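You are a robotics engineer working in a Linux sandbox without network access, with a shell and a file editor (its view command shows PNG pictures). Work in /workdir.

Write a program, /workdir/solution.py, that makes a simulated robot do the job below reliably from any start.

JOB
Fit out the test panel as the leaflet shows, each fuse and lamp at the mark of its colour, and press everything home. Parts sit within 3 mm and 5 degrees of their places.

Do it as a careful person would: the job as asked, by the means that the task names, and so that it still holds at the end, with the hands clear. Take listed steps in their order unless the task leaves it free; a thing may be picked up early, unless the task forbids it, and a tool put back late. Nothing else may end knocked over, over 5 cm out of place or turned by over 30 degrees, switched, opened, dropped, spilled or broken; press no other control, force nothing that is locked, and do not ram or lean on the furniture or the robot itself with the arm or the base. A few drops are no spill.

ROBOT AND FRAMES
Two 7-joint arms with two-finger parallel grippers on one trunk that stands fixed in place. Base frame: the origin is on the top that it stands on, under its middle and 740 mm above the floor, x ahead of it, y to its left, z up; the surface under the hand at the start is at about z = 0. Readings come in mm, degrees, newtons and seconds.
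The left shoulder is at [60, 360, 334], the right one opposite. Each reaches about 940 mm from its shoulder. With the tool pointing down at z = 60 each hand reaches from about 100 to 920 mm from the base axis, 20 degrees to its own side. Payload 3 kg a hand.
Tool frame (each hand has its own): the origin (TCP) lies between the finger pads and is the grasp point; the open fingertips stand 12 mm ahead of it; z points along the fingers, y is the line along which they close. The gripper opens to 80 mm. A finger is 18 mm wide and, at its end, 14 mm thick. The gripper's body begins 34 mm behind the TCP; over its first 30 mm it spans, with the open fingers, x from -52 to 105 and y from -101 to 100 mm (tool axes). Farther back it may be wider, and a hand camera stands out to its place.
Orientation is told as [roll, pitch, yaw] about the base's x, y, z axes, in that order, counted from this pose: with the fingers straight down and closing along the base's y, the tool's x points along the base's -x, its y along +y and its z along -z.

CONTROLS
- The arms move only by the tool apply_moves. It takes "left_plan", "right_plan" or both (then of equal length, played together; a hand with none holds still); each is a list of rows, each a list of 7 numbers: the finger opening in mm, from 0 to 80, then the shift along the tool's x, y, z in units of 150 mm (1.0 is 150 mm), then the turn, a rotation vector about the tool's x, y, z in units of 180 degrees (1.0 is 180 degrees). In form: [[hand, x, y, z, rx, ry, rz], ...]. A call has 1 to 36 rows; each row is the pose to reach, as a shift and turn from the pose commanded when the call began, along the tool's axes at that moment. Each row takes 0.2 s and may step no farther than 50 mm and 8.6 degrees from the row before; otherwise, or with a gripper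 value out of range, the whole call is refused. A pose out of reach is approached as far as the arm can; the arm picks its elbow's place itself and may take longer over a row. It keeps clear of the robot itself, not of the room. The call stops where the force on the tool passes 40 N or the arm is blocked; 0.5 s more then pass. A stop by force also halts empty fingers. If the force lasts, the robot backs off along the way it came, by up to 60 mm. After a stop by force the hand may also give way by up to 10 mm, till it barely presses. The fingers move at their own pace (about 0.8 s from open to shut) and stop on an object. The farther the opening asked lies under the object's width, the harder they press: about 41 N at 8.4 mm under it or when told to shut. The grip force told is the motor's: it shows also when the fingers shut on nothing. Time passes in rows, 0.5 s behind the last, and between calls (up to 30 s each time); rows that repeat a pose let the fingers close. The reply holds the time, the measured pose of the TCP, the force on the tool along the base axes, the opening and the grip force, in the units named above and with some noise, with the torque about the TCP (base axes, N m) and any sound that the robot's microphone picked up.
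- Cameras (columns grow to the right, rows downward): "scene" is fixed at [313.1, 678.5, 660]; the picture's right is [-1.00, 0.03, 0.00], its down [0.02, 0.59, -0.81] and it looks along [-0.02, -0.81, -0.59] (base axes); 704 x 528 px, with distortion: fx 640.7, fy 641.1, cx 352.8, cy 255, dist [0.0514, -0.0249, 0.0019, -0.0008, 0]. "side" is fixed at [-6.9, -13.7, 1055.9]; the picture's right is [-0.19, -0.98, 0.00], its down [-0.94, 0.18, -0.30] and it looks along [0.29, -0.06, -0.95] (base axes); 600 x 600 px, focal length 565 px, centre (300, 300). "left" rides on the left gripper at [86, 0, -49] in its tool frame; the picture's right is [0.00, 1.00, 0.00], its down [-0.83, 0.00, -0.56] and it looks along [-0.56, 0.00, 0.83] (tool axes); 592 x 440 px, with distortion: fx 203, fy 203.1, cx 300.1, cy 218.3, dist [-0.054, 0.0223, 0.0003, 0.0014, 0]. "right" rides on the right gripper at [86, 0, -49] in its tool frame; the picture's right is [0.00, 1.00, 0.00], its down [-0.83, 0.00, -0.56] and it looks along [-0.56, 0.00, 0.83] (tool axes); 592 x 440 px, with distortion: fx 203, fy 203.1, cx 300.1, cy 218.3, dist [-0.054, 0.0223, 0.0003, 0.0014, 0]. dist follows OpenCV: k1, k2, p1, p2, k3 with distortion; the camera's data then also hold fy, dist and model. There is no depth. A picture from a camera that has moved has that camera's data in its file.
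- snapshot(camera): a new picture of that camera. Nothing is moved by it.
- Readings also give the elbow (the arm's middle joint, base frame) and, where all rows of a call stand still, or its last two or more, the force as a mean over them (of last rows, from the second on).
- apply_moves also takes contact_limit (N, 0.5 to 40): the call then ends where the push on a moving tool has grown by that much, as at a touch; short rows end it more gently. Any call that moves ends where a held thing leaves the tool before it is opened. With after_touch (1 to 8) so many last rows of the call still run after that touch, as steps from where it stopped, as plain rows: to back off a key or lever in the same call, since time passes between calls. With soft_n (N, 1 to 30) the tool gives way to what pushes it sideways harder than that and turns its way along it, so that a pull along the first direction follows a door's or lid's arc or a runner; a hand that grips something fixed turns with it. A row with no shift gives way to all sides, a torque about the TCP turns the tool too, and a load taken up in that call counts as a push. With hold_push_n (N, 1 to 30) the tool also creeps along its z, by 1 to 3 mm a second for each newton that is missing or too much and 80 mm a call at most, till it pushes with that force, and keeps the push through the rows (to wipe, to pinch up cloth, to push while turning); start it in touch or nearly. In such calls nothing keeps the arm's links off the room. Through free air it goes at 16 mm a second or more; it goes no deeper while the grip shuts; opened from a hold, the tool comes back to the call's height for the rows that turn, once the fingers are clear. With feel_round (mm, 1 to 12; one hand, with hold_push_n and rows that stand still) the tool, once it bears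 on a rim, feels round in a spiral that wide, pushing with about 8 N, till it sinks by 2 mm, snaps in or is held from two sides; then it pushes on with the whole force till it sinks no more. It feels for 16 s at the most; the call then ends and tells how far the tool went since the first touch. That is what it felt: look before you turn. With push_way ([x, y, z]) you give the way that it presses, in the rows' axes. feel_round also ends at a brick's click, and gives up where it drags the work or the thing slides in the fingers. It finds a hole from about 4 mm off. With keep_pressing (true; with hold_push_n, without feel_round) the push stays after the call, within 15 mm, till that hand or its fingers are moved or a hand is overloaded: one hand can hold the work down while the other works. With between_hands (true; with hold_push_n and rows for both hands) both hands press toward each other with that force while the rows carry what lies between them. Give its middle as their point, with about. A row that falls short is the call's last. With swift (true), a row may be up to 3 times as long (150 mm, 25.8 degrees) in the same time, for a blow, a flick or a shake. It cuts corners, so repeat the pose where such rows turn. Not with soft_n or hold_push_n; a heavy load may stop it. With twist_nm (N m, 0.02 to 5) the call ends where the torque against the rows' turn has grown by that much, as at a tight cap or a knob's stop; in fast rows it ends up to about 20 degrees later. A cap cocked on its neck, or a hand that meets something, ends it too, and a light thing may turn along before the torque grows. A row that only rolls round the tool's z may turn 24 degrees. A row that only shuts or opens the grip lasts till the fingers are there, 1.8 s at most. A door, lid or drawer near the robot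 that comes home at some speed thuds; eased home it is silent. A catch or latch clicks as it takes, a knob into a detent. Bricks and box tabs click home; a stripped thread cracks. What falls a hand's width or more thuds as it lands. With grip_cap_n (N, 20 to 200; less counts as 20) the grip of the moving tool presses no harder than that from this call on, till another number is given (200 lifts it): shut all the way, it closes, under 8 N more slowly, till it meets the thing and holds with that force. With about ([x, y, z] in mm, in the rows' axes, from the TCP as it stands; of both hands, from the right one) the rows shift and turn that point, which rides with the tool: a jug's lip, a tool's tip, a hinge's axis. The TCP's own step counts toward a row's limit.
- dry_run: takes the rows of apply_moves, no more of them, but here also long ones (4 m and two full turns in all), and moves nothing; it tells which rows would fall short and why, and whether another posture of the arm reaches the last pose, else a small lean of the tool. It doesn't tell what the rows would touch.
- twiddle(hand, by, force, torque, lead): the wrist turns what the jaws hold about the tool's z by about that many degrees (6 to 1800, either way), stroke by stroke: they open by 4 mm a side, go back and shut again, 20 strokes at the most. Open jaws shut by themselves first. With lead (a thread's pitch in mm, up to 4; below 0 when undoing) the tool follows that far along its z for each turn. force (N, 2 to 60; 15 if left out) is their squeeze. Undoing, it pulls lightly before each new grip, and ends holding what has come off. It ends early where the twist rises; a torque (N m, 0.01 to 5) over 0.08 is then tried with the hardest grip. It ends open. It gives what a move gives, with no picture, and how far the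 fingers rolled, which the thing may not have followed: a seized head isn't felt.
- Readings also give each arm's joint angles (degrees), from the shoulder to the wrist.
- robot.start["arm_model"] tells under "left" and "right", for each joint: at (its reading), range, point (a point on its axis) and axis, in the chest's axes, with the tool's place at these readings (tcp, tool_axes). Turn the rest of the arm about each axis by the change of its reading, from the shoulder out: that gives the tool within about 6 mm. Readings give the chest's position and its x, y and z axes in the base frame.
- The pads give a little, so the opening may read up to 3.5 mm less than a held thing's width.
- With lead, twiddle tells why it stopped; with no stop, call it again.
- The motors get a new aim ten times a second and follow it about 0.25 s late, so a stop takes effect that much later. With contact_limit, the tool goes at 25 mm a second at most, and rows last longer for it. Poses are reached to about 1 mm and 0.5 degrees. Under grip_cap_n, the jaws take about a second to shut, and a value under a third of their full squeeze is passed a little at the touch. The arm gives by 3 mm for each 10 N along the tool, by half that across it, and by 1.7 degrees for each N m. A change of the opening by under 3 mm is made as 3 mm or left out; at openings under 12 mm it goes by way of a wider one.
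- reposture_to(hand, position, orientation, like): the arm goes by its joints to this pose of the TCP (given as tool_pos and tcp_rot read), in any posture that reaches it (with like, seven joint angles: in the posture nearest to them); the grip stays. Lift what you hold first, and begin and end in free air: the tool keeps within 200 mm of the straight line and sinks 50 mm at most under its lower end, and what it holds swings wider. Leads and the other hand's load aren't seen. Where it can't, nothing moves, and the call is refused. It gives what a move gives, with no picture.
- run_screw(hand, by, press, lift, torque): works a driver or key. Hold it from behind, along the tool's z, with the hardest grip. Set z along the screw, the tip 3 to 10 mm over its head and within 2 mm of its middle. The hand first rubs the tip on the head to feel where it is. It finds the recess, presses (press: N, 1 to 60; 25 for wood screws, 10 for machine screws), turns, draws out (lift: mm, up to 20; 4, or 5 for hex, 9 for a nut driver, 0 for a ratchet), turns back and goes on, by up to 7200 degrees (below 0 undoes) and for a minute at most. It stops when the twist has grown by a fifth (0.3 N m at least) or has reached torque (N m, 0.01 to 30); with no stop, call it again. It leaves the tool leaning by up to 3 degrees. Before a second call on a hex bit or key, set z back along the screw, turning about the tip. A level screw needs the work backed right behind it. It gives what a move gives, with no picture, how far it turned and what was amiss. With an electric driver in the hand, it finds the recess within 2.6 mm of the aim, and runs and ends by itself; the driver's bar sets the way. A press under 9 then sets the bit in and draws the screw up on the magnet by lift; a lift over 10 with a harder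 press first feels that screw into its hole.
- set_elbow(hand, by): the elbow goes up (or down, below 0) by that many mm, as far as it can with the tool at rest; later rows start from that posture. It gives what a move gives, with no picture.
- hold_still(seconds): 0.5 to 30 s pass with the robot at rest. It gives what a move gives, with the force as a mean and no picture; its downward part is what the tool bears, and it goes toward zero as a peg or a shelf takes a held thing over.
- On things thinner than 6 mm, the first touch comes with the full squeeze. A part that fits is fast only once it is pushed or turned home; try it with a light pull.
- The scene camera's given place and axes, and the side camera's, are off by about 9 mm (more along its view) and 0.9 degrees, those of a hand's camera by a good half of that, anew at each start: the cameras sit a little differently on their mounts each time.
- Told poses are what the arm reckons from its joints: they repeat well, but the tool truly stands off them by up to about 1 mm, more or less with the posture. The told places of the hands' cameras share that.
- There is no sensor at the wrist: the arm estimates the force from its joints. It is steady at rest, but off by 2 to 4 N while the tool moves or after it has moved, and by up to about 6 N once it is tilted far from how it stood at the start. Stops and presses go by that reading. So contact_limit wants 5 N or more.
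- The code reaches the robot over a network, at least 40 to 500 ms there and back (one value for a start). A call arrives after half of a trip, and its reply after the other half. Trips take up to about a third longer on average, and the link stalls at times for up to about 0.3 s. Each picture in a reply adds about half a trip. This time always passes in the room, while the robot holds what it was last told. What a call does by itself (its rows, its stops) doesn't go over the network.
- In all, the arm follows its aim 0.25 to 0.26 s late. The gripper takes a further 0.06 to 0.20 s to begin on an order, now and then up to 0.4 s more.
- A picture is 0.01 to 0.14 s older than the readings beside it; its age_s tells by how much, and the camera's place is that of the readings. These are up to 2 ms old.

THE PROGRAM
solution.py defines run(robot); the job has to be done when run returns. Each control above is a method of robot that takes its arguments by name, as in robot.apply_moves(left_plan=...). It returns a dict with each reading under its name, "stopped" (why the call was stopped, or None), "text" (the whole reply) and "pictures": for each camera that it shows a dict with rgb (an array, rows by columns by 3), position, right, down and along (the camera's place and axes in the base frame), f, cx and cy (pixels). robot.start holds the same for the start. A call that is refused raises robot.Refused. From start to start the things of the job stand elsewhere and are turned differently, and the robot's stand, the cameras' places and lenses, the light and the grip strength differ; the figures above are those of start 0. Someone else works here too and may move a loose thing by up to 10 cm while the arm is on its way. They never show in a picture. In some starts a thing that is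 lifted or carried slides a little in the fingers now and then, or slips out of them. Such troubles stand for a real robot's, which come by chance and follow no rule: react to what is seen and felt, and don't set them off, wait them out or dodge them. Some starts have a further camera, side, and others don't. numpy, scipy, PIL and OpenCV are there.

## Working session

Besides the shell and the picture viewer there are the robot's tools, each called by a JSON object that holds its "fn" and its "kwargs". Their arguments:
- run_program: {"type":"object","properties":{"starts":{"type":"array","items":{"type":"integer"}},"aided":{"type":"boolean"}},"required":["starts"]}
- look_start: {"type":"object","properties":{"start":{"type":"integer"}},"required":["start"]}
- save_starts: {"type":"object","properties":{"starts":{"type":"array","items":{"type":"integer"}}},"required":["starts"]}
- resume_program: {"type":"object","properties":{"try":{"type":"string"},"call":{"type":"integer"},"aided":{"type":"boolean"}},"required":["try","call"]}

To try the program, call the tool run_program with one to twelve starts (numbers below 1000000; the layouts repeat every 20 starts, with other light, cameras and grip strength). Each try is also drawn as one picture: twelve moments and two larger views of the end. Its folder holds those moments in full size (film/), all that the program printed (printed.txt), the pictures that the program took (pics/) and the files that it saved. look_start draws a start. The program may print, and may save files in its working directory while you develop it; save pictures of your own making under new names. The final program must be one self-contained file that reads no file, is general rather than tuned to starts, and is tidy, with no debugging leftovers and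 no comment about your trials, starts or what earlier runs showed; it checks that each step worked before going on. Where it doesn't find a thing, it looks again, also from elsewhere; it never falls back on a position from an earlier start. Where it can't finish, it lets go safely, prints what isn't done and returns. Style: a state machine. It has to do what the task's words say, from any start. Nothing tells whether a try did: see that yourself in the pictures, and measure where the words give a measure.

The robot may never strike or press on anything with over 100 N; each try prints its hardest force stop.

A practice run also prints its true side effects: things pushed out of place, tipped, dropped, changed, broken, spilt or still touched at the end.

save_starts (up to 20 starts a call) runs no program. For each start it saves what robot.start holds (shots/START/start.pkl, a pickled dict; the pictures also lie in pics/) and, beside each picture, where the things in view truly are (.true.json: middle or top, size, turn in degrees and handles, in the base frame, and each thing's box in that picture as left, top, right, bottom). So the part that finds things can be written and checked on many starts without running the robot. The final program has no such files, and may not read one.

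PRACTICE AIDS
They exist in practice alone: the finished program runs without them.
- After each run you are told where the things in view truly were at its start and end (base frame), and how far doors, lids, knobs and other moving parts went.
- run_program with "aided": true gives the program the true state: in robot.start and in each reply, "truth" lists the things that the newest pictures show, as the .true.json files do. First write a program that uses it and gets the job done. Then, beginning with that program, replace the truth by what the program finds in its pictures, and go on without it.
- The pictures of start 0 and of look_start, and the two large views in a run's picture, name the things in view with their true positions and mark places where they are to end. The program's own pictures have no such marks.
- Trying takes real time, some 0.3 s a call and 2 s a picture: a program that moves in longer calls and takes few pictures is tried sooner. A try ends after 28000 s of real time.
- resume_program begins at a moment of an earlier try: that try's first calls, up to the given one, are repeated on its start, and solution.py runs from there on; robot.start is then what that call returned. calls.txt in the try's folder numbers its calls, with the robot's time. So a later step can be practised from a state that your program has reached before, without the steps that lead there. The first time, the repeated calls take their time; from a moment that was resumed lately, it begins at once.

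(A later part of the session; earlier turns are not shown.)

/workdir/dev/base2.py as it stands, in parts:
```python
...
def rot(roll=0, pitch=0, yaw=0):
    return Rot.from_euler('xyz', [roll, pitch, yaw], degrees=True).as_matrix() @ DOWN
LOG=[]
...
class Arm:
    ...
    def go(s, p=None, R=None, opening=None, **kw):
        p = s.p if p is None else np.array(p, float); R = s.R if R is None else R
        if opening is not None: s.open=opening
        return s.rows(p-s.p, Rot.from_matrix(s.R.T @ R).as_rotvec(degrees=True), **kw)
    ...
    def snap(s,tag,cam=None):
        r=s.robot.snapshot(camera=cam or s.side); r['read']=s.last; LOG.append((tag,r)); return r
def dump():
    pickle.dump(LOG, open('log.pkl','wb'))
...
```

View /workdir/pics/a.png

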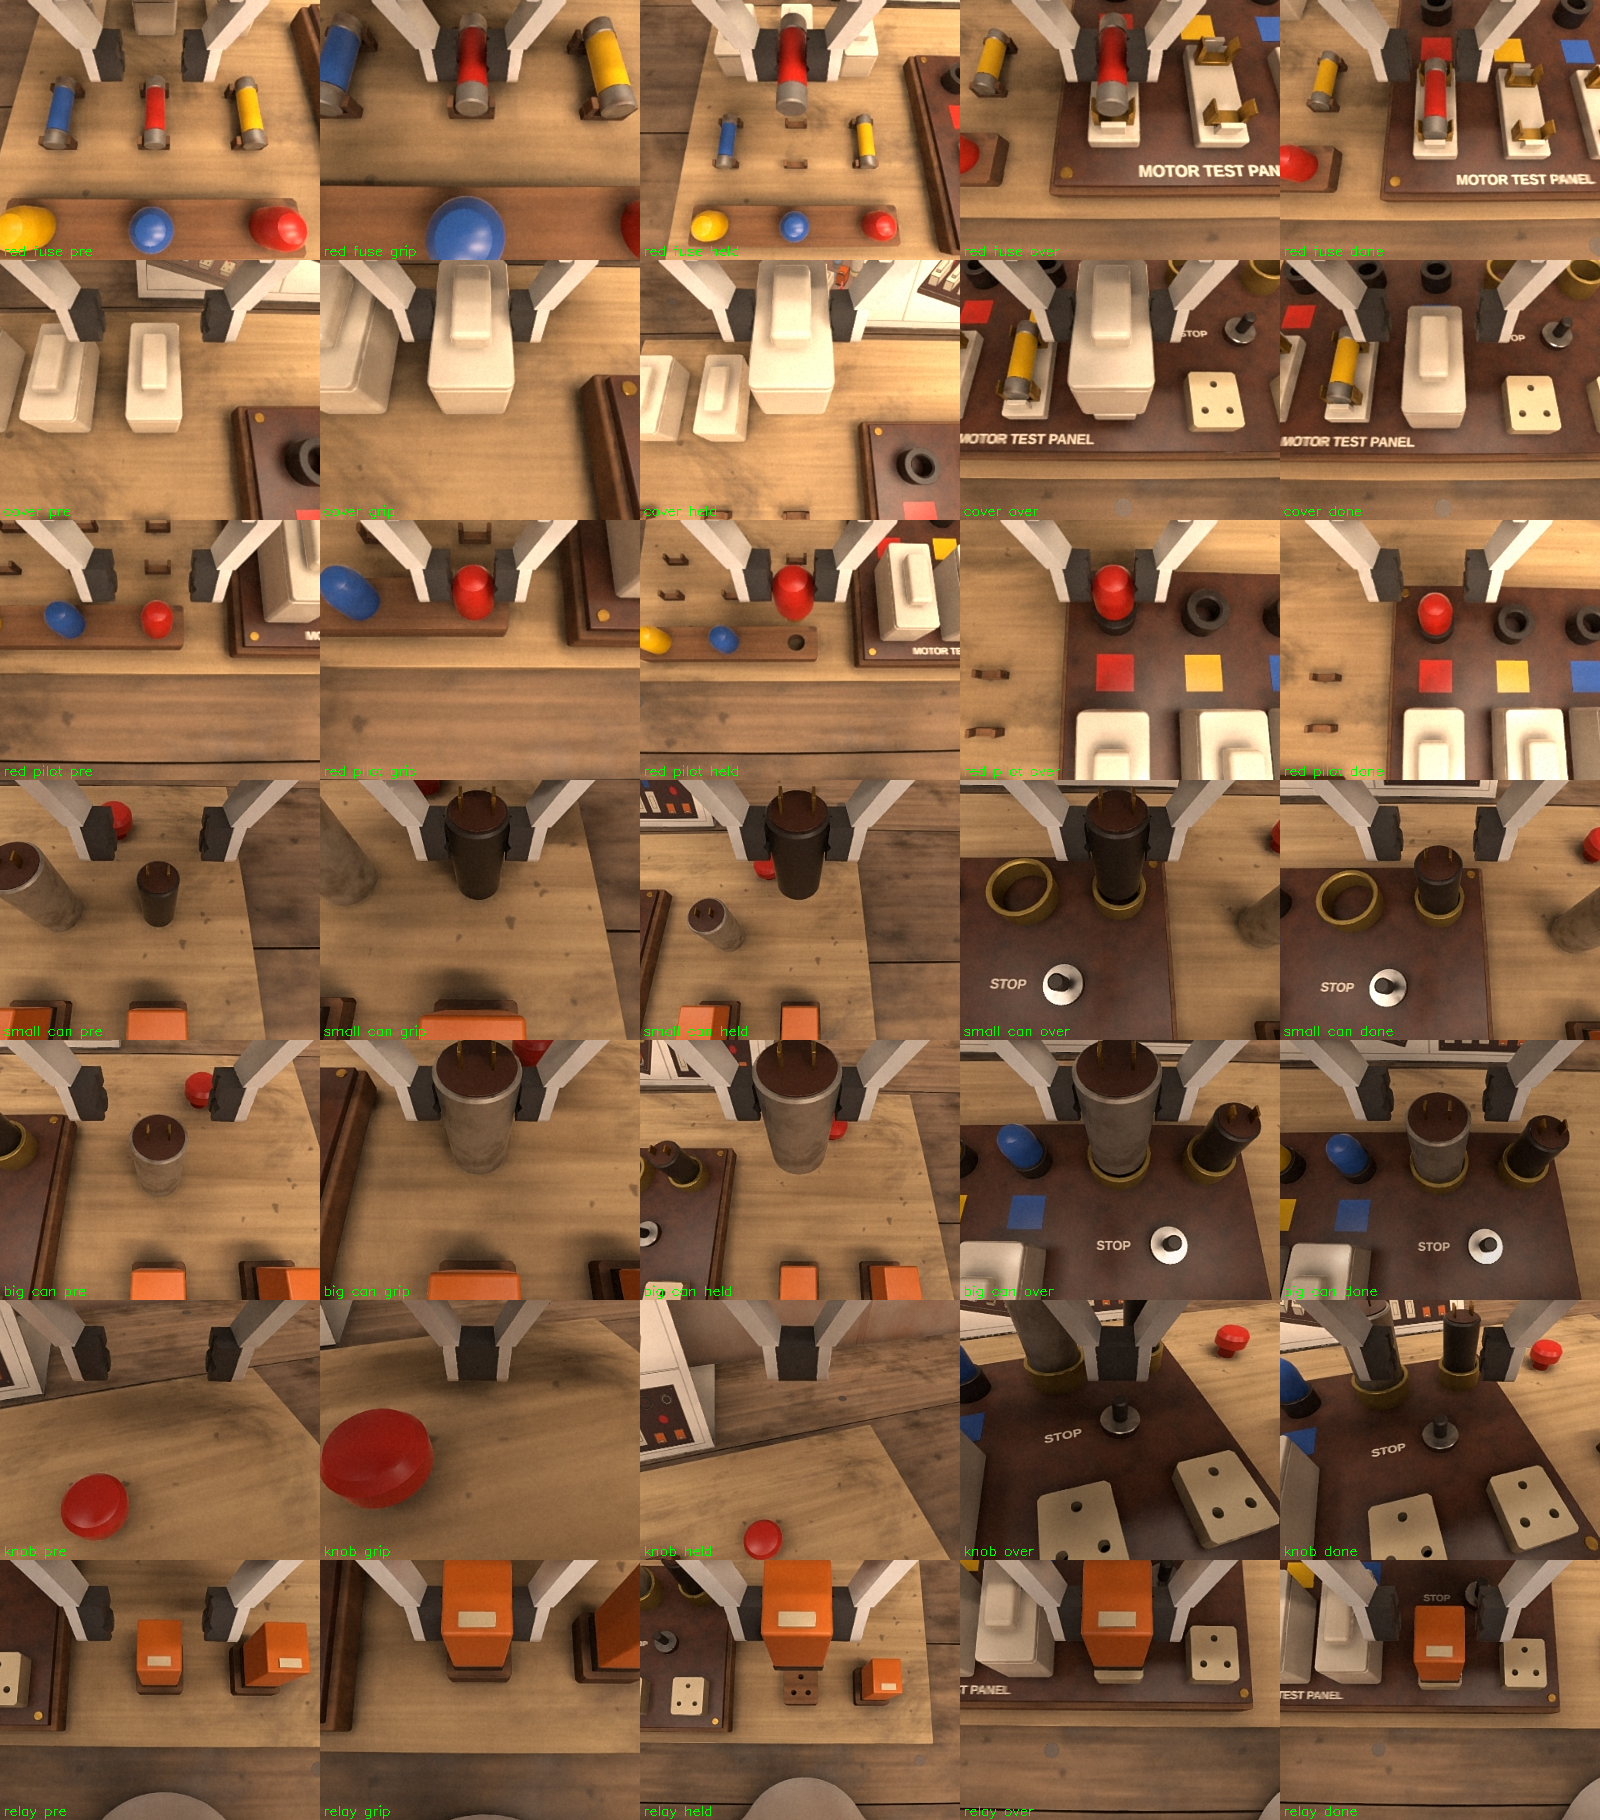

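```bash
cd /workdir; cat > dev/e8.py <<'E'
def run(robot):
    A={'left':Arm(robot,'left'),'right':Arm(robot,'right')}
    LOG.append(('start',robot.start))
    for n,a in A.items():
        s=1 if n=='left' else -1
        a.go([370,s*400,max(a.p[2],280)],rot(0,25,0),opening=80); a.go([370,s*400,240]); a.snap('look')
        a.go([370,s*170,240]); a.snap('look'); a.go([370,s*400,240])
    for n,a in A.items():
        s=1 if n=='left' else -1
        for pitch,yaw in((15,0),(15,-40),(0,0),(15,40),(35,0)):
            R=rot(0,pitch,yaw); d=R@np.array([-.25,0,.97]); p=np.array([280,-120,36])-d*175-R@np.array([86,0,-49])
            a.go(p,R); a.snap('cal'); print(n,pitch,yaw,p.round(),(a.p-p).round(1),np.round(a.last[n+'_joint angles']))
        a.go([370,s*400,240],rot(0,25,0))
    dump()
E
cat dev/base2.py dev/e8.py > solution.py; python - <<'E'
import pickle
st=pickle.load(open('/workdir/shots/3/start.pkl','rb'))
p=st['pictures']['left']; print({k:v for k,v in p.items() if k!='rgb'}); print([k for k in st])
E
```

```text
{'position': array([502.5, 158.7, 318.4]), 'right': array([-6.e-04,  1.e+00, -5.e-04]), 'down': array([0.8269, 0.0009, 0.5623]), 'along': array([ 5.623e-01, -1.000e-04, -8.269e-01]), 'f': 203.0, 'cx': 300.1, 'cy': 218.3, 'fy': 203.1, 'dist': array([-0.054 ,  0.0223,  0.0003,  0.0014,  0.    ]), 'model': 'radial', 'age_s': 0.037}
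['stopped', 'text', 't', 'left_tool_pos', 'left_tcp_rot', 'left_contact_force', 'left_moment', 'left_opening', 'left_gripper_force', 'left_joint angles', 'left_elbow', 'right_tool_pos', 'right_tcp_rot', 'right_contact_force', 'right_moment', 'right_opening', 'right_gripper_force', 'right_joint angles', 'right_elbow', 'chest position', 'chest axes', 'pictures', 'arm_model']
```

{"fn": "run_program", "kwargs": {"starts": [0,3,7,8,9,10,11,18]}}

```text
start 0: the program ran to its end; ended at 43 s after 34 calls; force stops 0; side effects: none; picture: runs/010_start0/film.png
truly, at the start (base frame, mm): big can capacitor middle [325.0, -355.0, 47.0], turned -90.0 degrees; small can capacitor middle [325.0, -435.0, 41.0], turned -90.0 degrees; red fuse middle [280.0, 159.0, 24.0], turned -90.0 degrees; yellow fuse middle [280.0, 94.0, 24.0], turned -90.0 degrees; blue fuse middle [280.0, 224.0, 24.0], turned -90.0 degrees; porcelain fuse cover middle [400.0, 225.0, 33.0], turned -90.0 degrees; porcelain fuse cover middle [400.0, 160.0, 33.0], turned -90.0 degrees; porcelain fuse cover middle [400.0, 95.0, 33.0], turned -90.0 degrees; red pilot lamp middle [205.0, 95.0, 31.0], turned -90.0 degrees; yellow pilot lamp middle [205.0, 225.0, 31.0], turned -90.0 degrees; blue pilot lamp middle [205.0, 160.0, 31.0], turned -90.0 degrees; mushroom knob middle [410.0, -395.0, 25.0], turned -90.0 degrees; plug-in relay middle [235.0, -355.0, 40.0], turned -90.0 degrees; plug-in relay middle [235.0, -435.0, 40.0], turned -90.0 degrees; test panel leaflet middle [599.0, -98.0, 133.0], turned -91.0 degrees; panel parts board middle [325.0, -120.0, 13.0], turned -90.0 degrees
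truly, at the end (base frame, mm): big can capacitor middle [325.0, -355.0, 47.0], turned -90.0 degrees; small can capacitor middle [325.0, -435.0, 41.0], turned -90.0 degrees; red fuse middle [280.0, 159.0, 24.0], turned -90.0 degrees; yellow fuse middle [280.0, 94.0, 24.0], turned -90.0 degrees; blue fuse middle [280.0, 224.0, 24.0], turned -90.0 degrees; porcelain fuse cover middle [400.0, 225.0, 33.0], turned -90.0 degrees; porcelain fuse cover middle [400.0, 160.0, 33.0], turned -90.0 degrees; porcelain fuse cover middle [400.0, 95.0, 33.0], turned -90.0 degrees; red pilot lamp middle [205.0, 95.0, 31.0], turned -90.0 degrees; yellow pilot lamp middle [205.0, 225.0, 31.0], turned -90.0 degrees; blue pilot lamp middle [205.0, 160.0, 31.0], turned -90.0 degrees; mushroom knob middle [410.0, -395.0, 25.0], turned -90.0 degrees; plug-in relay middle [235.0, -355.0, 40.0], turned -90.0 degrees; plug-in relay middle [235.0, -435.0, 40.0], turned -90.0 degrees; test panel middle [280.0, -120.0, 36.0], turned -90.0 degrees; panel parts board middle [325.0, -120.0, 13.0], turned -90.0 degrees
left 15 0 [ 352. -120.  142.] [-1.8 -0.5 -0.3] [ 39.  23.  17. 118.   8.  49.  50.]
left 15 -40 [ 335. -166.  142.] [ 0.1  0.6 -0.5] [ 42.  31.  21. 105.  -6.  60.  25.]
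left 0 0 [ 322. -120.  157.] [ 0.1 -0.6  0.2] [ 47.  15.  14. 128.  -6.  37.  65.]
left 15 40 [335. -74. 142.] [0.1 0.5 0.2] [ 40.  13.  15. 135.  21.  34.  78.]
left 35 0 [ 384. -120.  111.] [-0.1  0.3  0.8] [ 32.  37.  19. 101.  16.  68.  40.]
right 15 0 [ 352. -120.  142.] [ 1.  -0.1 -1.8] [ 19.  -2.  18. 151.  14.  43.  26.]
right 15 -40 [ 335. -166.  142.] [ 0.3 -0.4 -0.3] [ 17. -11.  16. 163.  31.  36.  46.]
right 0 0 [ 322. -120.  157.] [-0.1  0.7  0.4] [ 21. -14.  24. 164.  11.  30.  35.]
right 15 40 [335. -74. 142.] [ 0.5 -0.3  0.2] [ 22.   2.  23. 146.   1.  46.   5.]
right 35 0 [ 384. -120.  111.] [-0.6 -0.7 -0.5] [ 14.  16.  15. 134.  14.  62.  20.]

start 3: the program ran to its end; ended at 46 s after 34 calls; force stops 0; side effects: none; picture: runs/010_start3/film.png
truly, at the start (base frame, mm): big can capacitor middle [325.0, -355.0, 47.0], turned -90.0 degrees; small can capacitor middle [325.0, -435.0, 41.0], turned -90.0 degrees; red fuse middle [280.0, 159.0, 24.0], turned -90.0 degrees; yellow fuse middle [280.0, 94.0, 24.0], turned -90.0 degrees; blue fuse middle [280.0, 224.0, 24.0], turned -90.0 degrees; porcelain fuse cover middle [400.0, 225.0, 33.0], turned -90.0 degrees; porcelain fuse cover middle [400.0, 160.0, 33.0], turned -90.0 degrees; porcelain fuse cover middle [400.0, 95.0, 33.0], turned -90.0 degrees; red pilot lamp middle [205.0, 95.0, 31.0], turned -90.0 degrees; yellow pilot lamp middle [205.0, 225.0, 31.0], turned -90.0 degrees; blue pilot lamp middle [205.0, 160.0, 31.0], turned -90.0 degrees; mushroom knob middle [410.0, -395.0, 25.0], turned -90.0 degrees; plug-in relay middle [235.0, -355.0, 40.0], turned -90.0 degrees; plug-in relay middle [235.0, -435.0, 40.0], turned -90.0 degrees; test panel leaflet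 middle [597.0, -8.0, 133.0], turned -91.0 degrees; test panel middle [280.0, -120.0, 36.0], turned -90.0 degrees
truly, at the end (base frame, mm): big can capacitor middle [325.0, -355.0, 47.0], turned -90.0 degrees; small can capacitor middle [325.0, -435.0, 41.0], turned -90.0 degrees; red fuse middle [280.0, 159.0, 24.0], turned -90.0 degrees; yellow fuse middle [280.0, 94.0, 24.0], turned -90.0 degrees; blue fuse middle [280.0, 224.0, 24.0], turned -90.0 degrees; porcelain fuse cover middle [400.0, 225.0, 33.0], turned -90.0 degrees; porcelain fuse cover middle [400.0, 160.0, 33.0], turned -90.0 degrees; porcelain fuse cover middle [400.0, 95.0, 33.0], turned -90.0 degrees; red pilot lamp middle [205.0, 95.0, 31.0], turned -90.0 degrees; yellow pilot lamp middle [205.0, 225.0, 31.0], turned -90.0 degrees; blue pilot lamp middle [205.0, 160.0, 31.0], turned -90.0 degrees; mushroom knob middle [410.0, -395.0, 25.0], turned -90.0 degrees; plug-in relay middle [235.0, -355.0, 40.0], turned -90.0 degrees; plug-in relay middle [235.0, -435.0, 40.0], turned -90.0 degrees; test panel middle [280.0, -120.0, 36.0], turned -90.0 degrees; panel parts board middle [325.0, -120.0, 13.0], turned -90.0 degrees
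left 15 0 [ 352. -120.  142.] [ 0.3  0.  -1.8] [ 36.  24.  21. 118.   6.  49.  52.]
left 15 -40 [ 335. -166.  142.] [-0.5  0.1  1. ] [ 40.  31.  23. 105.  -7.  60.  26.]
left 0 0 [ 322. -120.  157.] [ 0.6  0.4 -0.1] [ 45.  15.  16. 128.  -7.  37.  66.]
left 15 40 [335. -74. 142.] [ 0.4 -0.  -0.1] [ 38.  13.  17. 135.  21.  33.  77.]
left 35 0 [ 384. -120.  111.] [-0.1 -0.2 -0.4] [ 30.  38.  21. 101.  15.  67.  41.]
right 15 0 [ 352. -120.  142.] [-0.1  0.5 -0.7] [ 41.  -2.  -4. 152.  13.  43.  26.]
right 15 -40 [ 335. -166.  142.] [0.2 0.  0.2] [ 40. -11.  -9. 164.  22.  34.  52.]
right 0 0 [ 322. -120.  157.] [ 0.1 -0.2  0.7] [ 42. -13.   1. 164.   0.  28.  42.]
right 15 40 [335. -74. 142.] [-0.  -0.2 -0.8] [ 46.   2.  -1. 146.   2.  47.   4.]
right 35 0 [ 384. -120.  111.] [-0.2 -0.3  0.4] [ 37.  16.  -7. 134.  20.  64.  15.]

start 7: the program ran to its end; ended at 53 s after 34 calls; force stops 0; side effects: none; picture: runs/010_start7/film.png
truly, at the start (base frame, mm): big can capacitor middle [325.0, -355.0, 47.0], turned -90.0 degrees; small can capacitor middle [325.0, -435.0, 41.0], turned -90.0 degrees; red fuse middle [280.0, 159.0, 24.0], turned -90.0 degrees; yellow fuse middle [280.0, 94.0, 24.0], turned -90.0 degrees; blue fuse middle [280.0, 224.0, 24.0], turned -90.0 degrees; porcelain fuse cover middle [400.0, 225.0, 33.0], turned -90.0 degrees; porcelain fuse cover middle [400.0, 160.0, 33.0], turned -90.0 degrees; porcelain fuse cover middle [400.0, 95.0, 33.0], turned -90.0 degrees; red pilot lamp middle [205.0, 95.0, 31.0], turned -90.0 degrees; yellow pilot lamp middle [205.0, 225.0, 31.0], turned -90.0 degrees; blue pilot lamp middle [205.0, 160.0, 31.0], turned -90.0 degrees; mushroom knob middle [410.0, -395.0, 25.0], turned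 -90.0 degrees; plug-in relay middle [235.0, -355.0, 40.0], turned -90.0 degrees; plug-in relay middle [235.0, -435.0, 40.0], turned -90.0 degrees; test panel leaflet middle [595.0, -120.0, 133.0], turned -90.0 degrees; panel parts board middle [325.0, -120.0, 13.0], turned -90.0 degrees
truly, at the end (base frame, mm): big can capacitor middle [325.0, -355.0, 47.0], turned -90.0 degrees; small can capacitor middle [325.0, -435.0, 41.0], turned -90.0 degrees; red fuse middle [280.0, 159.0, 24.0], turned -90.0 degrees; yellow fuse middle [280.0, 94.0, 24.0], turned -90.0 degrees; blue fuse middle [280.0, 224.0, 24.0], turned -90.0 degrees; porcelain fuse cover middle [400.0, 225.0, 33.0], turned -90.0 degrees; porcelain fuse cover middle [400.0, 160.0, 33.0], turned -90.0 degrees; porcelain fuse cover middle [400.0, 95.0, 33.0], turned -90.0 degrees; red pilot lamp middle [205.0, 95.0, 31.0], turned -90.0 degrees; yellow pilot lamp middle [205.0, 225.0, 31.0], turned -90.0 degrees; blue pilot lamp middle [205.0, 160.0, 31.0], turned -90.0 degrees; mushroom knob middle [410.0, -395.0, 25.0], turned -90.0 degrees; plug-in relay middle [235.0, -355.0, 40.0], turned -90.0 degrees; plug-in relay middle [235.0, -435.0, 40.0], turned -90.0 degrees; test panel middle [280.0, -120.0, 36.0], turned -90.0 degrees; panel parts board middle [325.0, -120.0, 13.0], turned -90.0 degrees
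left 15 0 [ 352. -120.  142.] [ 1.  -0.2 -1.2] [ 41.  23.  15. 118.   8.  50.  50.]
left 15 -40 [ 335. -166.  142.] [0.9 0.2 1. ] [ 45.  30.  17. 105.  -4.  60.  24.]
left 0 0 [ 322. -120.  157.] [-0.9 -0.2 -0.3] [ 51.  15.  11. 128.  -4.  38.  65.]
left 15 40 [335. -74. 142.] [ 0.6  0.2 -0.5] [ 44.  13.  12. 135.  23.  33.  76.]
left 35 0 [ 384. -120.  111.] [-0.6 -0.8 -0.2] [ 35.  37.  16. 101.  18.  69.  39.]
right 15 0 [ 352. -120.  142.] [ 1.3  0.1 -0.4] [ 16.  -2.  21. 151.  14.  43.  26.]
right 15 -40 [ 335. -166.  142.] [-0.7 -0.1  0.1] [ 14. -11.  19. 163.  32.  36.  46.]
right 0 0 [ 322. -120.  157.] [ 0.1  0.3 -0.2] [ 18. -14.  27. 164.  13.  30.  33.]
right 15 40 [335. -74. 142.] [ 0.3 -0.3 -0.5] [ 20.   2.  26. 146.   1.  46.   5.]
right 35 0 [ 384. -120.  111.] [-0.3  0.  -0.1] [ 12.  16.  18. 134.  13.  62.  21.]

start 8: the program ran to its end; ended at 42 s after 34 calls; force stops 0; side effects: none; picture: runs/010_start8/film.png
truly, at the start (base frame, mm): big can capacitor middle [325.0, -355.0, 47.0], turned -90.0 degrees; small can capacitor middle [325.0, -435.0, 41.0], turned -90.0 degrees; red fuse middle [280.0, 159.0, 24.0], turned -90.0 degrees; yellow fuse middle [280.0, 94.0, 24.0], turned -90.0 degrees; blue fuse middle [280.0, 224.0, 24.0], turned -90.0 degrees; porcelain fuse cover middle [400.0, 225.0, 33.0], turned -90.0 degrees; porcelain fuse cover middle [400.0, 160.0, 33.0], turned -90.0 degrees; porcelain fuse cover middle [400.0, 95.0, 33.0], turned -90.0 degrees; red pilot lamp middle [205.0, 95.0, 31.0], turned -90.0 degrees; yellow pilot lamp middle [205.0, 225.0, 31.0], turned -90.0 degrees; blue pilot lamp middle [205.0, 160.0, 31.0], turned -90.0 degrees; mushroom knob middle [410.0, -395.0, 25.0], turned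 -90.0 degrees; plug-in relay middle [235.0, -355.0, 40.0], turned -90.0 degrees; plug-in relay middle [235.0, -435.0, 40.0], turned -90.0 degrees; test panel leaflet middle [595.0, -120.0, 133.0], turned -90.0 degrees
truly, at the end (base frame, mm): big can capacitor middle [325.0, -355.0, 47.0], turned -90.0 degrees; small can capacitor middle [325.0, -435.0, 41.0], turned -90.0 degrees; red fuse middle [280.0, 159.0, 24.0], turned -90.0 degrees; yellow fuse middle [280.0, 94.0, 24.0], turned -90.0 degrees; blue fuse middle [280.0, 224.0, 24.0], turned -90.0 degrees; porcelain fuse cover middle [400.0, 225.0, 33.0], turned -90.0 degrees; porcelain fuse cover middle [400.0, 160.0, 33.0], turned -90.0 degrees; porcelain fuse cover middle [400.0, 95.0, 33.0], turned -90.0 degrees; red pilot lamp middle [205.0, 95.0, 31.0], turned -90.0 degrees; yellow pilot lamp middle [205.0, 225.0, 31.0], turned -90.0 degrees; blue pilot lamp middle [205.0, 160.0, 31.0], turned -90.0 degrees; mushroom knob middle [410.0, -395.0, 25.0], turned -90.0 degrees; plug-in relay middle [235.0, -355.0, 40.0], turned -90.0 degrees; plug-in relay middle [235.0, -435.0, 40.0], turned -90.0 degrees; test panel middle [280.0, -120.0, 36.0], turned -90.0 degrees; panel parts board middle [325.0, -120.0, 13.0], turned -90.0 degrees
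left 15 0 [ 352. -120.  142.] [-0.1  0.6 -0.1] [ 36.  23.  21. 118.   6.  49.  51.]
left 15 -40 [ 335. -166.  142.] [ 1.  -0.1  0.9] [ 41.  31.  22. 105.  -7.  60.  26.]
left 0 0 [ 322. -120.  157.] [-0.8 -0.5 -0.3] [ 46.  15.  16. 128.  -6.  37.  66.]
left 15 40 [335. -74. 142.] [0.4 0.4 0.4] [ 38.  13.  17. 135.  21.  33.  77.]
left 35 0 [ 384. -120.  111.] [-0.7 -0.1  0. ] [ 31.  37.  20. 102.  15.  67.  41.]
right 15 0 [ 352. -120.  142.] [ 0.4  0.8 -0.9] [ 16.  -2.  21. 152.  14.  43.  26.]
right 15 -40 [ 335. -166.  142.] [ 0.3 -0.9  0.4] [ 14. -11.  19. 163.  31.  37.  46.]
right 0 0 [ 322. -120.  157.] [-0.4  0.3  0.2] [ 19. -14.  27. 164.  13.  30.  34.]
right 15 40 [335. -74. 142.] [ 1.   0.3 -0. ] [ 20.   2.  26. 146.   1.  47.   5.]
right 35 0 [ 384. -120.  111.] [-0.7 -0.6 -0.4] [ 12.  16.  18. 134.  13.  62.  21.]

start 9: the program ran to its end; ended at 49 s after 34 calls; force stops 0; side effects: none; picture: runs/010_start9/film.png
truly, at the start (base frame, mm): big can capacitor middle [325.0, -355.0, 47.0], turned -90.0 degrees; small can capacitor middle [325.0, -435.0, 41.0], turned -90.0 degrees; red fuse middle [280.0, 159.0, 24.0], turned -90.0 degrees; yellow fuse middle [280.0, 94.0, 24.0], turned -90.0 degrees; blue fuse middle [280.0, 224.0, 24.0], turned -90.0 degrees; porcelain fuse cover middle [400.0, 225.0, 33.0], turned -90.0 degrees; porcelain fuse cover middle [400.0, 160.0, 33.0], turned -90.0 degrees; porcelain fuse cover middle [400.0, 95.0, 33.0], turned -90.0 degrees; red pilot lamp middle [205.0, 95.0, 31.0], turned -90.0 degrees; yellow pilot lamp middle [205.0, 225.0, 31.0], turned -90.0 degrees; blue pilot lamp middle [205.0, 160.0, 31.0], turned -90.0 degrees; mushroom knob middle [410.0, -395.0, 25.0], turned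 -90.0 degrees; plug-in relay middle [235.0, -355.0, 40.0], turned -90.0 degrees; plug-in relay middle [235.0, -435.0, 40.0], turned -90.0 degrees; test panel leaflet middle [595.0, -120.0, 133.0], turned -90.0 degrees; test panel middle [280.0, -120.0, 36.0], turned -90.0 degrees
truly, at the end (base frame, mm): big can capacitor middle [325.0, -355.0, 47.0], turned -90.0 degrees; small can capacitor middle [325.0, -435.0, 41.0], turned -90.0 degrees; red fuse middle [280.0, 159.0, 24.0], turned -90.0 degrees; yellow fuse middle [280.0, 94.0, 24.0], turned -90.0 degrees; blue fuse middle [280.0, 224.0, 24.0], turned -90.0 degrees; porcelain fuse cover middle [400.0, 225.0, 33.0], turned -90.0 degrees; porcelain fuse cover middle [400.0, 160.0, 33.0], turned -90.0 degrees; porcelain fuse cover middle [400.0, 95.0, 33.0], turned -90.0 degrees; red pilot lamp middle [205.0, 95.0, 31.0], turned -90.0 degrees; yellow pilot lamp middle [205.0, 225.0, 31.0], turned -90.0 degrees; blue pilot lamp middle [205.0, 160.0, 31.0], turned -90.0 degrees; mushroom knob middle [410.0, -395.0, 25.0], turned -90.0 degrees; plug-in relay middle [235.0, -355.0, 40.0], turned -90.0 degrees; plug-in relay middle [235.0, -435.0, 40.0], turned -90.0 degrees; test panel middle [280.0, -120.0, 36.0], turned -90.0 degrees; panel parts board middle [325.0, -120.0, 13.0], turned -90.0 degrees
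left 15 0 [ 352. -120.  142.] [ 2.4 -0.3 -1.1] [ 39.  23.  17. 117.   8.  50.  50.]
left 15 -40 [ 335. -166.  142.] [ 0.3  0.3 -0.1] [ 42.  30.  21. 106.  -6.  60.  25.]
left 0 0 [ 322. -120.  157.] [ 0.1 -0.5  1.1] [ 47.  15.  14. 128.  -6.  38.  66.]
left 15 40 [335. -74. 142.] [ 0.6  0.5 -1. ] [ 40.  13.  15. 135.  21.  33.  76.]
left 35 0 [ 384. -120.  111.] [-0.3  0.1  0.5] [ 34.  37.  17. 101.  17.  68.  40.]
right 15 0 [ 352. -120.  142.] [ 0.6  0.1 -0.1] [ 19.  -2.  18. 151.  14.  44.  26.]
right 15 -40 [ 335. -166.  142.] [ 0.5 -0.4 -0.1] [ 17. -11.  16. 163.  31.  36.  46.]
right 0 0 [ 322. -120.  157.] [-0.6  0.   0.1] [ 21. -14.  24. 164.  11.  29.  35.]
right 15 40 [335. -74. 142.] [ 0.7  0.1 -0.7] [ 22.   2.  23. 146.   1.  47.   4.]
right 35 0 [ 384. -120.  111.] [-0.8 -0.9  0.7] [ 15.  16.  15. 134.  14.  62.  20.]

start 10: the program ran to its end; ended at 54 s after 34 calls; force stops 0; side effects: none; picture: runs/010_start10/film.png
truly, at the start (base frame, mm): big can capacitor middle [325.0, -355.0, 47.0], turned -90.0 degrees; small can capacitor middle [325.0, -435.0, 41.0], turned -90.0 degrees; red fuse middle [280.0, 159.0, 24.0], turned -90.0 degrees; yellow fuse middle [280.0, 94.0, 24.0], turned -90.0 degrees; blue fuse middle [280.0, 224.0, 24.0], turned -90.0 degrees; porcelain fuse cover middle [400.0, 225.0, 33.0], turned -90.0 degrees; porcelain fuse cover middle [400.0, 160.0, 33.0], turned -90.0 degrees; porcelain fuse cover middle [400.0, 95.0, 33.0], turned -90.0 degrees; red pilot lamp middle [205.0, 95.0, 31.0], turned -90.0 degrees; yellow pilot lamp middle [205.0, 225.0, 31.0], turned -90.0 degrees; blue pilot lamp middle [205.0, 160.0, 31.0], turned -90.0 degrees; mushroom knob middle [410.0, -395.0, 25.0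], turned -90.0 degrees; plug-in relay middle [235.0, -355.0, 40.0], turned -90.0 degrees; plug-in relay middle [235.0, -435.0, 40.0], turned -90.0 degrees; test panel leaflet middle [595.0, -120.0, 133.0], turned -90.0 degrees; panel parts board middle [325.0, -120.0, 13.0], turned -90.0 degrees
truly, at the end (base frame, mm): big can capacitor middle [325.0, -355.0, 47.0], turned -90.0 degrees; small can capacitor middle [325.0, -435.0, 41.0], turned -90.0 degrees; red fuse middle [280.0, 159.0, 24.0], turned -90.0 degrees; yellow fuse middle [280.0, 94.0, 24.0], turned -90.0 degrees; blue fuse middle [280.0, 224.0, 24.0], turned -90.0 degrees; porcelain fuse cover middle [400.0, 225.0, 33.0], turned -90.0 degrees; porcelain fuse cover middle [400.0, 160.0, 33.0], turned -90.0 degrees; porcelain fuse cover middle [400.0, 95.0, 33.0], turned -90.0 degrees; red pilot lamp middle [205.0, 95.0, 31.0], turned -90.0 degrees; yellow pilot lamp middle [205.0, 225.0, 31.0], turned -90.0 degrees; blue pilot lamp middle [205.0, 160.0, 31.0], turned -90.0 degrees; mushroom knob middle [410.0, -395.0, 25.0], turned -90.0 degrees; plug-in relay middle [235.0, -355.0, 40.0], turned -90.0 degrees; plug-in relay middle [235.0, -435.0, 40.0], turned -90.0 degrees; test panel middle [280.0, -120.0, 36.0], turned -90.0 degrees; panel parts board middle [325.0, -120.0, 13.0], turned -90.0 degrees
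left 15 0 [ 352. -120.  142.] [ 0.3  0.5 -1.7] [ 35.  24.  21. 118.   6.  49.  52.]
left 15 -40 [ 335. -166.  142.] [-0.1  0.1  0.1] [ 39.  32.  25. 105.  -8.  61.  27.]
left 0 0 [ 322. -120.  157.] [ 0.6  0.5 -0.2] [ 43.  15.  18. 128.  -8.  37.  67.]
left 15 40 [335. -74. 142.] [-0.2 -0.2  0.3] [ 36.  13.  19. 135.  19.  33.  78.]
left 35 0 [ 384. -120.  111.] [-0.1  0.  -0.7] [ 29.  38.  23. 102.  13.  67.  42.]
right 15 0 [ 352. -120.  142.] [-0.8  0.4 -0.6] [ 19.  -2.  18. 152.  14.  43.  26.]
right 15 -40 [ 335. -166.  142.] [ 0.6  0.5 -0.1] [ 17. -11.  16. 163.  30.  36.  47.]
right 0 0 [ 322. -120.  157.] [-0.1 -0.3  0.2] [ 21. -14.  24. 164.  12.  29.  34.]
right 15 40 [335. -74. 142.] [ 0.1  0.2 -0.3] [ 23.   2.  23. 146.   1.  47.   5.]
right 35 0 [ 384. -120.  111.] [ 0.3 -0.5  0.6] [ 15.  16.  15. 134.  14.  62.  20.]

start 11: the program ran to its end; ended at 51 s after 34 calls; force stops 0; side effects: none; picture: runs/010_start11/film.png
truly, at the start (base frame, mm): big can capacitor middle [325.0, -355.0, 47.0], turned -90.0 degrees; small can capacitor middle [325.0, -435.0, 41.0], turned -90.0 degrees; red fuse middle [280.0, 159.0, 24.0], turned -90.0 degrees; yellow fuse middle [280.0, 94.0, 24.0], turned -90.0 degrees; blue fuse middle [280.0, 224.0, 24.0], turned -90.0 degrees; porcelain fuse cover middle [400.0, 225.0, 33.0], turned -90.0 degrees; porcelain fuse cover middle [400.0, 160.0, 33.0], turned -90.0 degrees; porcelain fuse cover middle [400.0, 95.0, 33.0], turned -90.0 degrees; red pilot lamp middle [205.0, 95.0, 31.0], turned -90.0 degrees; yellow pilot lamp middle [205.0, 225.0, 31.0], turned -90.0 degrees; blue pilot lamp middle [205.0, 160.0, 31.0], turned -90.0 degrees; mushroom knob middle [410.0, -395.0, 25.0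], turned -90.0 degrees; plug-in relay middle [235.0, -355.0, 40.0], turned -90.0 degrees; plug-in relay middle [235.0, -435.0, 40.0], turned -90.0 degrees; test panel leaflet middle [595.0, -120.0, 133.0], turned -90.0 degrees; test panel middle [280.0, -120.0, 36.0], turned -90.0 degrees
truly, at the end (base frame, mm): big can capacitor middle [325.0, -355.0, 47.0], turned -90.0 degrees; small can capacitor middle [325.0, -435.0, 41.0], turned -90.0 degrees; red fuse middle [280.0, 159.0, 24.0], turned -90.0 degrees; yellow fuse middle [280.0, 94.0, 24.0], turned -90.0 degrees; blue fuse middle [280.0, 224.0, 24.0], turned -90.0 degrees; porcelain fuse cover middle [400.0, 225.0, 33.0], turned -90.0 degrees; porcelain fuse cover middle [400.0, 160.0, 33.0], turned -90.0 degrees; porcelain fuse cover middle [400.0, 95.0, 33.0], turned -90.0 degrees; red pilot lamp middle [205.0, 95.0, 31.0], turned -90.0 degrees; yellow pilot lamp middle [205.0, 225.0, 31.0], turned -90.0 degrees; blue pilot lamp middle [205.0, 160.0, 31.0], turned -90.0 degrees; mushroom knob middle [410.0, -395.0, 25.0], turned -90.0 degrees; plug-in relay middle [235.0, -355.0, 40.0], turned -90.0 degrees; plug-in relay middle [235.0, -435.0, 40.0], turned -90.0 degrees; test panel middle [280.0, -120.0, 36.0], turned -90.0 degrees; panel parts board middle [325.0, -120.0, 13.0], turned -90.0 degrees
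left 15 0 [ 352. -120.  142.] [-0.7 -0.2 -0. ] [ 39.  23.  17. 118.   8.  49.  50.]
left 15 -40 [ 335. -166.  142.] [-0.   0.4  0.2] [ 42.  30.  21. 105.  -6.  60.  25.]
left 0 0 [ 322. -120.  157.] [-0.1  0.  -0.2] [ 47.  15.  14. 128.  -6.  37.  66.]
left 15 40 [335. -74. 142.] [0.1 0.4 0.2] [ 40.  13.  15. 135.  22.  34.  76.]
left 35 0 [ 384. -120.  111.] [-0.3 -0.6  0. ] [ 32.  37.  19. 101.  16.  67.  40.]
right 15 0 [ 352. -120.  142.] [-0.7 -0.3 -1.7] [ 19.  -2.  18. 152.  14.  43.  26.]
right 15 -40 [ 335. -166.  142.] [ 0.8 -0.1  0.7] [ 17. -11.  16. 163.  30.  36.  46.]
right 0 0 [ 322. -120.  157.] [ 0.1 -0.1  0.2] [ 21. -14.  24. 164.  12.  29.  34.]
right 15 40 [335. -74. 142.] [-0.3  0.1 -0.7] [ 23.   2.  23. 146.   1.  47.   5.]
right 35 0 [ 384. -120.  111.] [0.  0.2 0.5] [ 15.  16.  15. 134.  14.  62.  20.]

start 18: the program ran to its end; ended at 43 s after 34 calls; force stops 0; side effects: none; picture: runs/010_start18/film.png
truly, at the start (base frame, mm): big can capacitor middle [325.0, -355.0, 47.0], turned -90.0 degrees; small can capacitor middle [325.0, -435.0, 41.0], turned -90.0 degrees; red fuse middle [280.0, 159.0, 24.0], turned -90.0 degrees; yellow fuse middle [280.0, 94.0, 24.0], turned -90.0 degrees; blue fuse middle [280.0, 224.0, 24.0], turned -90.0 degrees; porcelain fuse cover middle [400.0, 225.0, 33.0], turned -90.0 degrees; porcelain fuse cover middle [400.0, 160.0, 33.0], turned -90.0 degrees; porcelain fuse cover middle [400.0, 95.0, 33.0], turned -90.0 degrees; red pilot lamp middle [205.0, 95.0, 31.0], turned -90.0 degrees; yellow pilot lamp middle [205.0, 225.0, 31.0], turned -90.0 degrees; blue pilot lamp middle [205.0, 160.0, 31.0], turned -90.0 degrees; mushroom knob middle [410.0, -395.0, 25.0], turned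 -90.0 degrees; plug-in relay middle [235.0, -355.0, 40.0], turned -90.0 degrees; plug-in relay middle [235.0, -435.0, 40.0], turned -90.0 degrees; test panel leaflet middle [595.0, -120.0, 133.0], turned -90.0 degrees; panel parts board middle [325.0, -120.0, 13.0], turned -90.0 degrees
truly, at the end (base frame, mm): big can capacitor middle [325.0, -355.0, 47.0], turned -90.0 degrees; small can capacitor middle [325.0, -435.0, 41.0], turned -90.0 degrees; red fuse middle [280.0, 159.0, 24.0], turned -90.0 degrees; yellow fuse middle [280.0, 94.0, 24.0], turned -90.0 degrees; blue fuse middle [280.0, 224.0, 24.0], turned -90.0 degrees; porcelain fuse cover middle [400.0, 225.0, 33.0], turned -90.0 degrees; porcelain fuse cover middle [400.0, 160.0, 33.0], turned -90.0 degrees; porcelain fuse cover middle [400.0, 95.0, 33.0], turned -90.0 degrees; red pilot lamp middle [205.0, 95.0, 31.0], turned -90.0 degrees; yellow pilot lamp middle [205.0, 225.0, 31.0], turned -90.0 degrees; blue pilot lamp middle [205.0, 160.0, 31.0], turned -90.0 degrees; mushroom knob middle [410.0, -395.0, 25.0], turned -90.0 degrees; plug-in relay middle [235.0, -355.0, 40.0], turned -90.0 degrees; plug-in relay middle [235.0, -435.0, 40.0], turned -90.0 degrees; test panel middle [280.0, -120.0, 36.0], turned -90.0 degrees; panel parts board middle [325.0, -120.0, 13.0], turned -90.0 degrees
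left 15 0 [ 352. -120.  142.] [ 1.  -0.3  0.9] [ 39.  23.  17. 118.   8.  49.  50.]
left 15 -40 [ 335. -166.  142.] [-0.1  0.1  0.1] [ 42.  31.  21. 105.  -6.  60.  25.]
left 0 0 [ 322. -120.  157.] [-0.1  0.1  0.8] [ 47.  15.  14. 128.  -6.  38.  65.]
left 15 40 [335. -74. 142.] [ 0.4 -0.5 -0.5] [ 40.  13.  15. 135.  21.  33.  77.]
left 35 0 [ 384. -120.  111.] [-0.2  0.4 -0.8] [ 32.  37.  19. 101.  16.  68.  40.]
right 15 0 [ 352. -120.  142.] [-0.3  0.9 -0.3] [ 18.  -2.  18. 152.  14.  43.  26.]
right 15 -40 [ 335. -166.  142.] [ 0.4 -0.8 -0. ] [ 16. -11.  16. 163.  31.  36.  46.]
right 0 0 [ 322. -120.  157.] [ 0.1  0.  -0.1] [ 21. -14.  24. 164.  12.  29.  34.]
right 15 40 [335. -74. 142.] [-0.1 -0.2 -0.3] [ 22.   2.  24. 146.   1.  47.   5.]
right 35 0 [ 384. -120.  111.] [-0.5  0.  -0.4] [ 14.  16.  16. 134.  14.  62.  20.]
```

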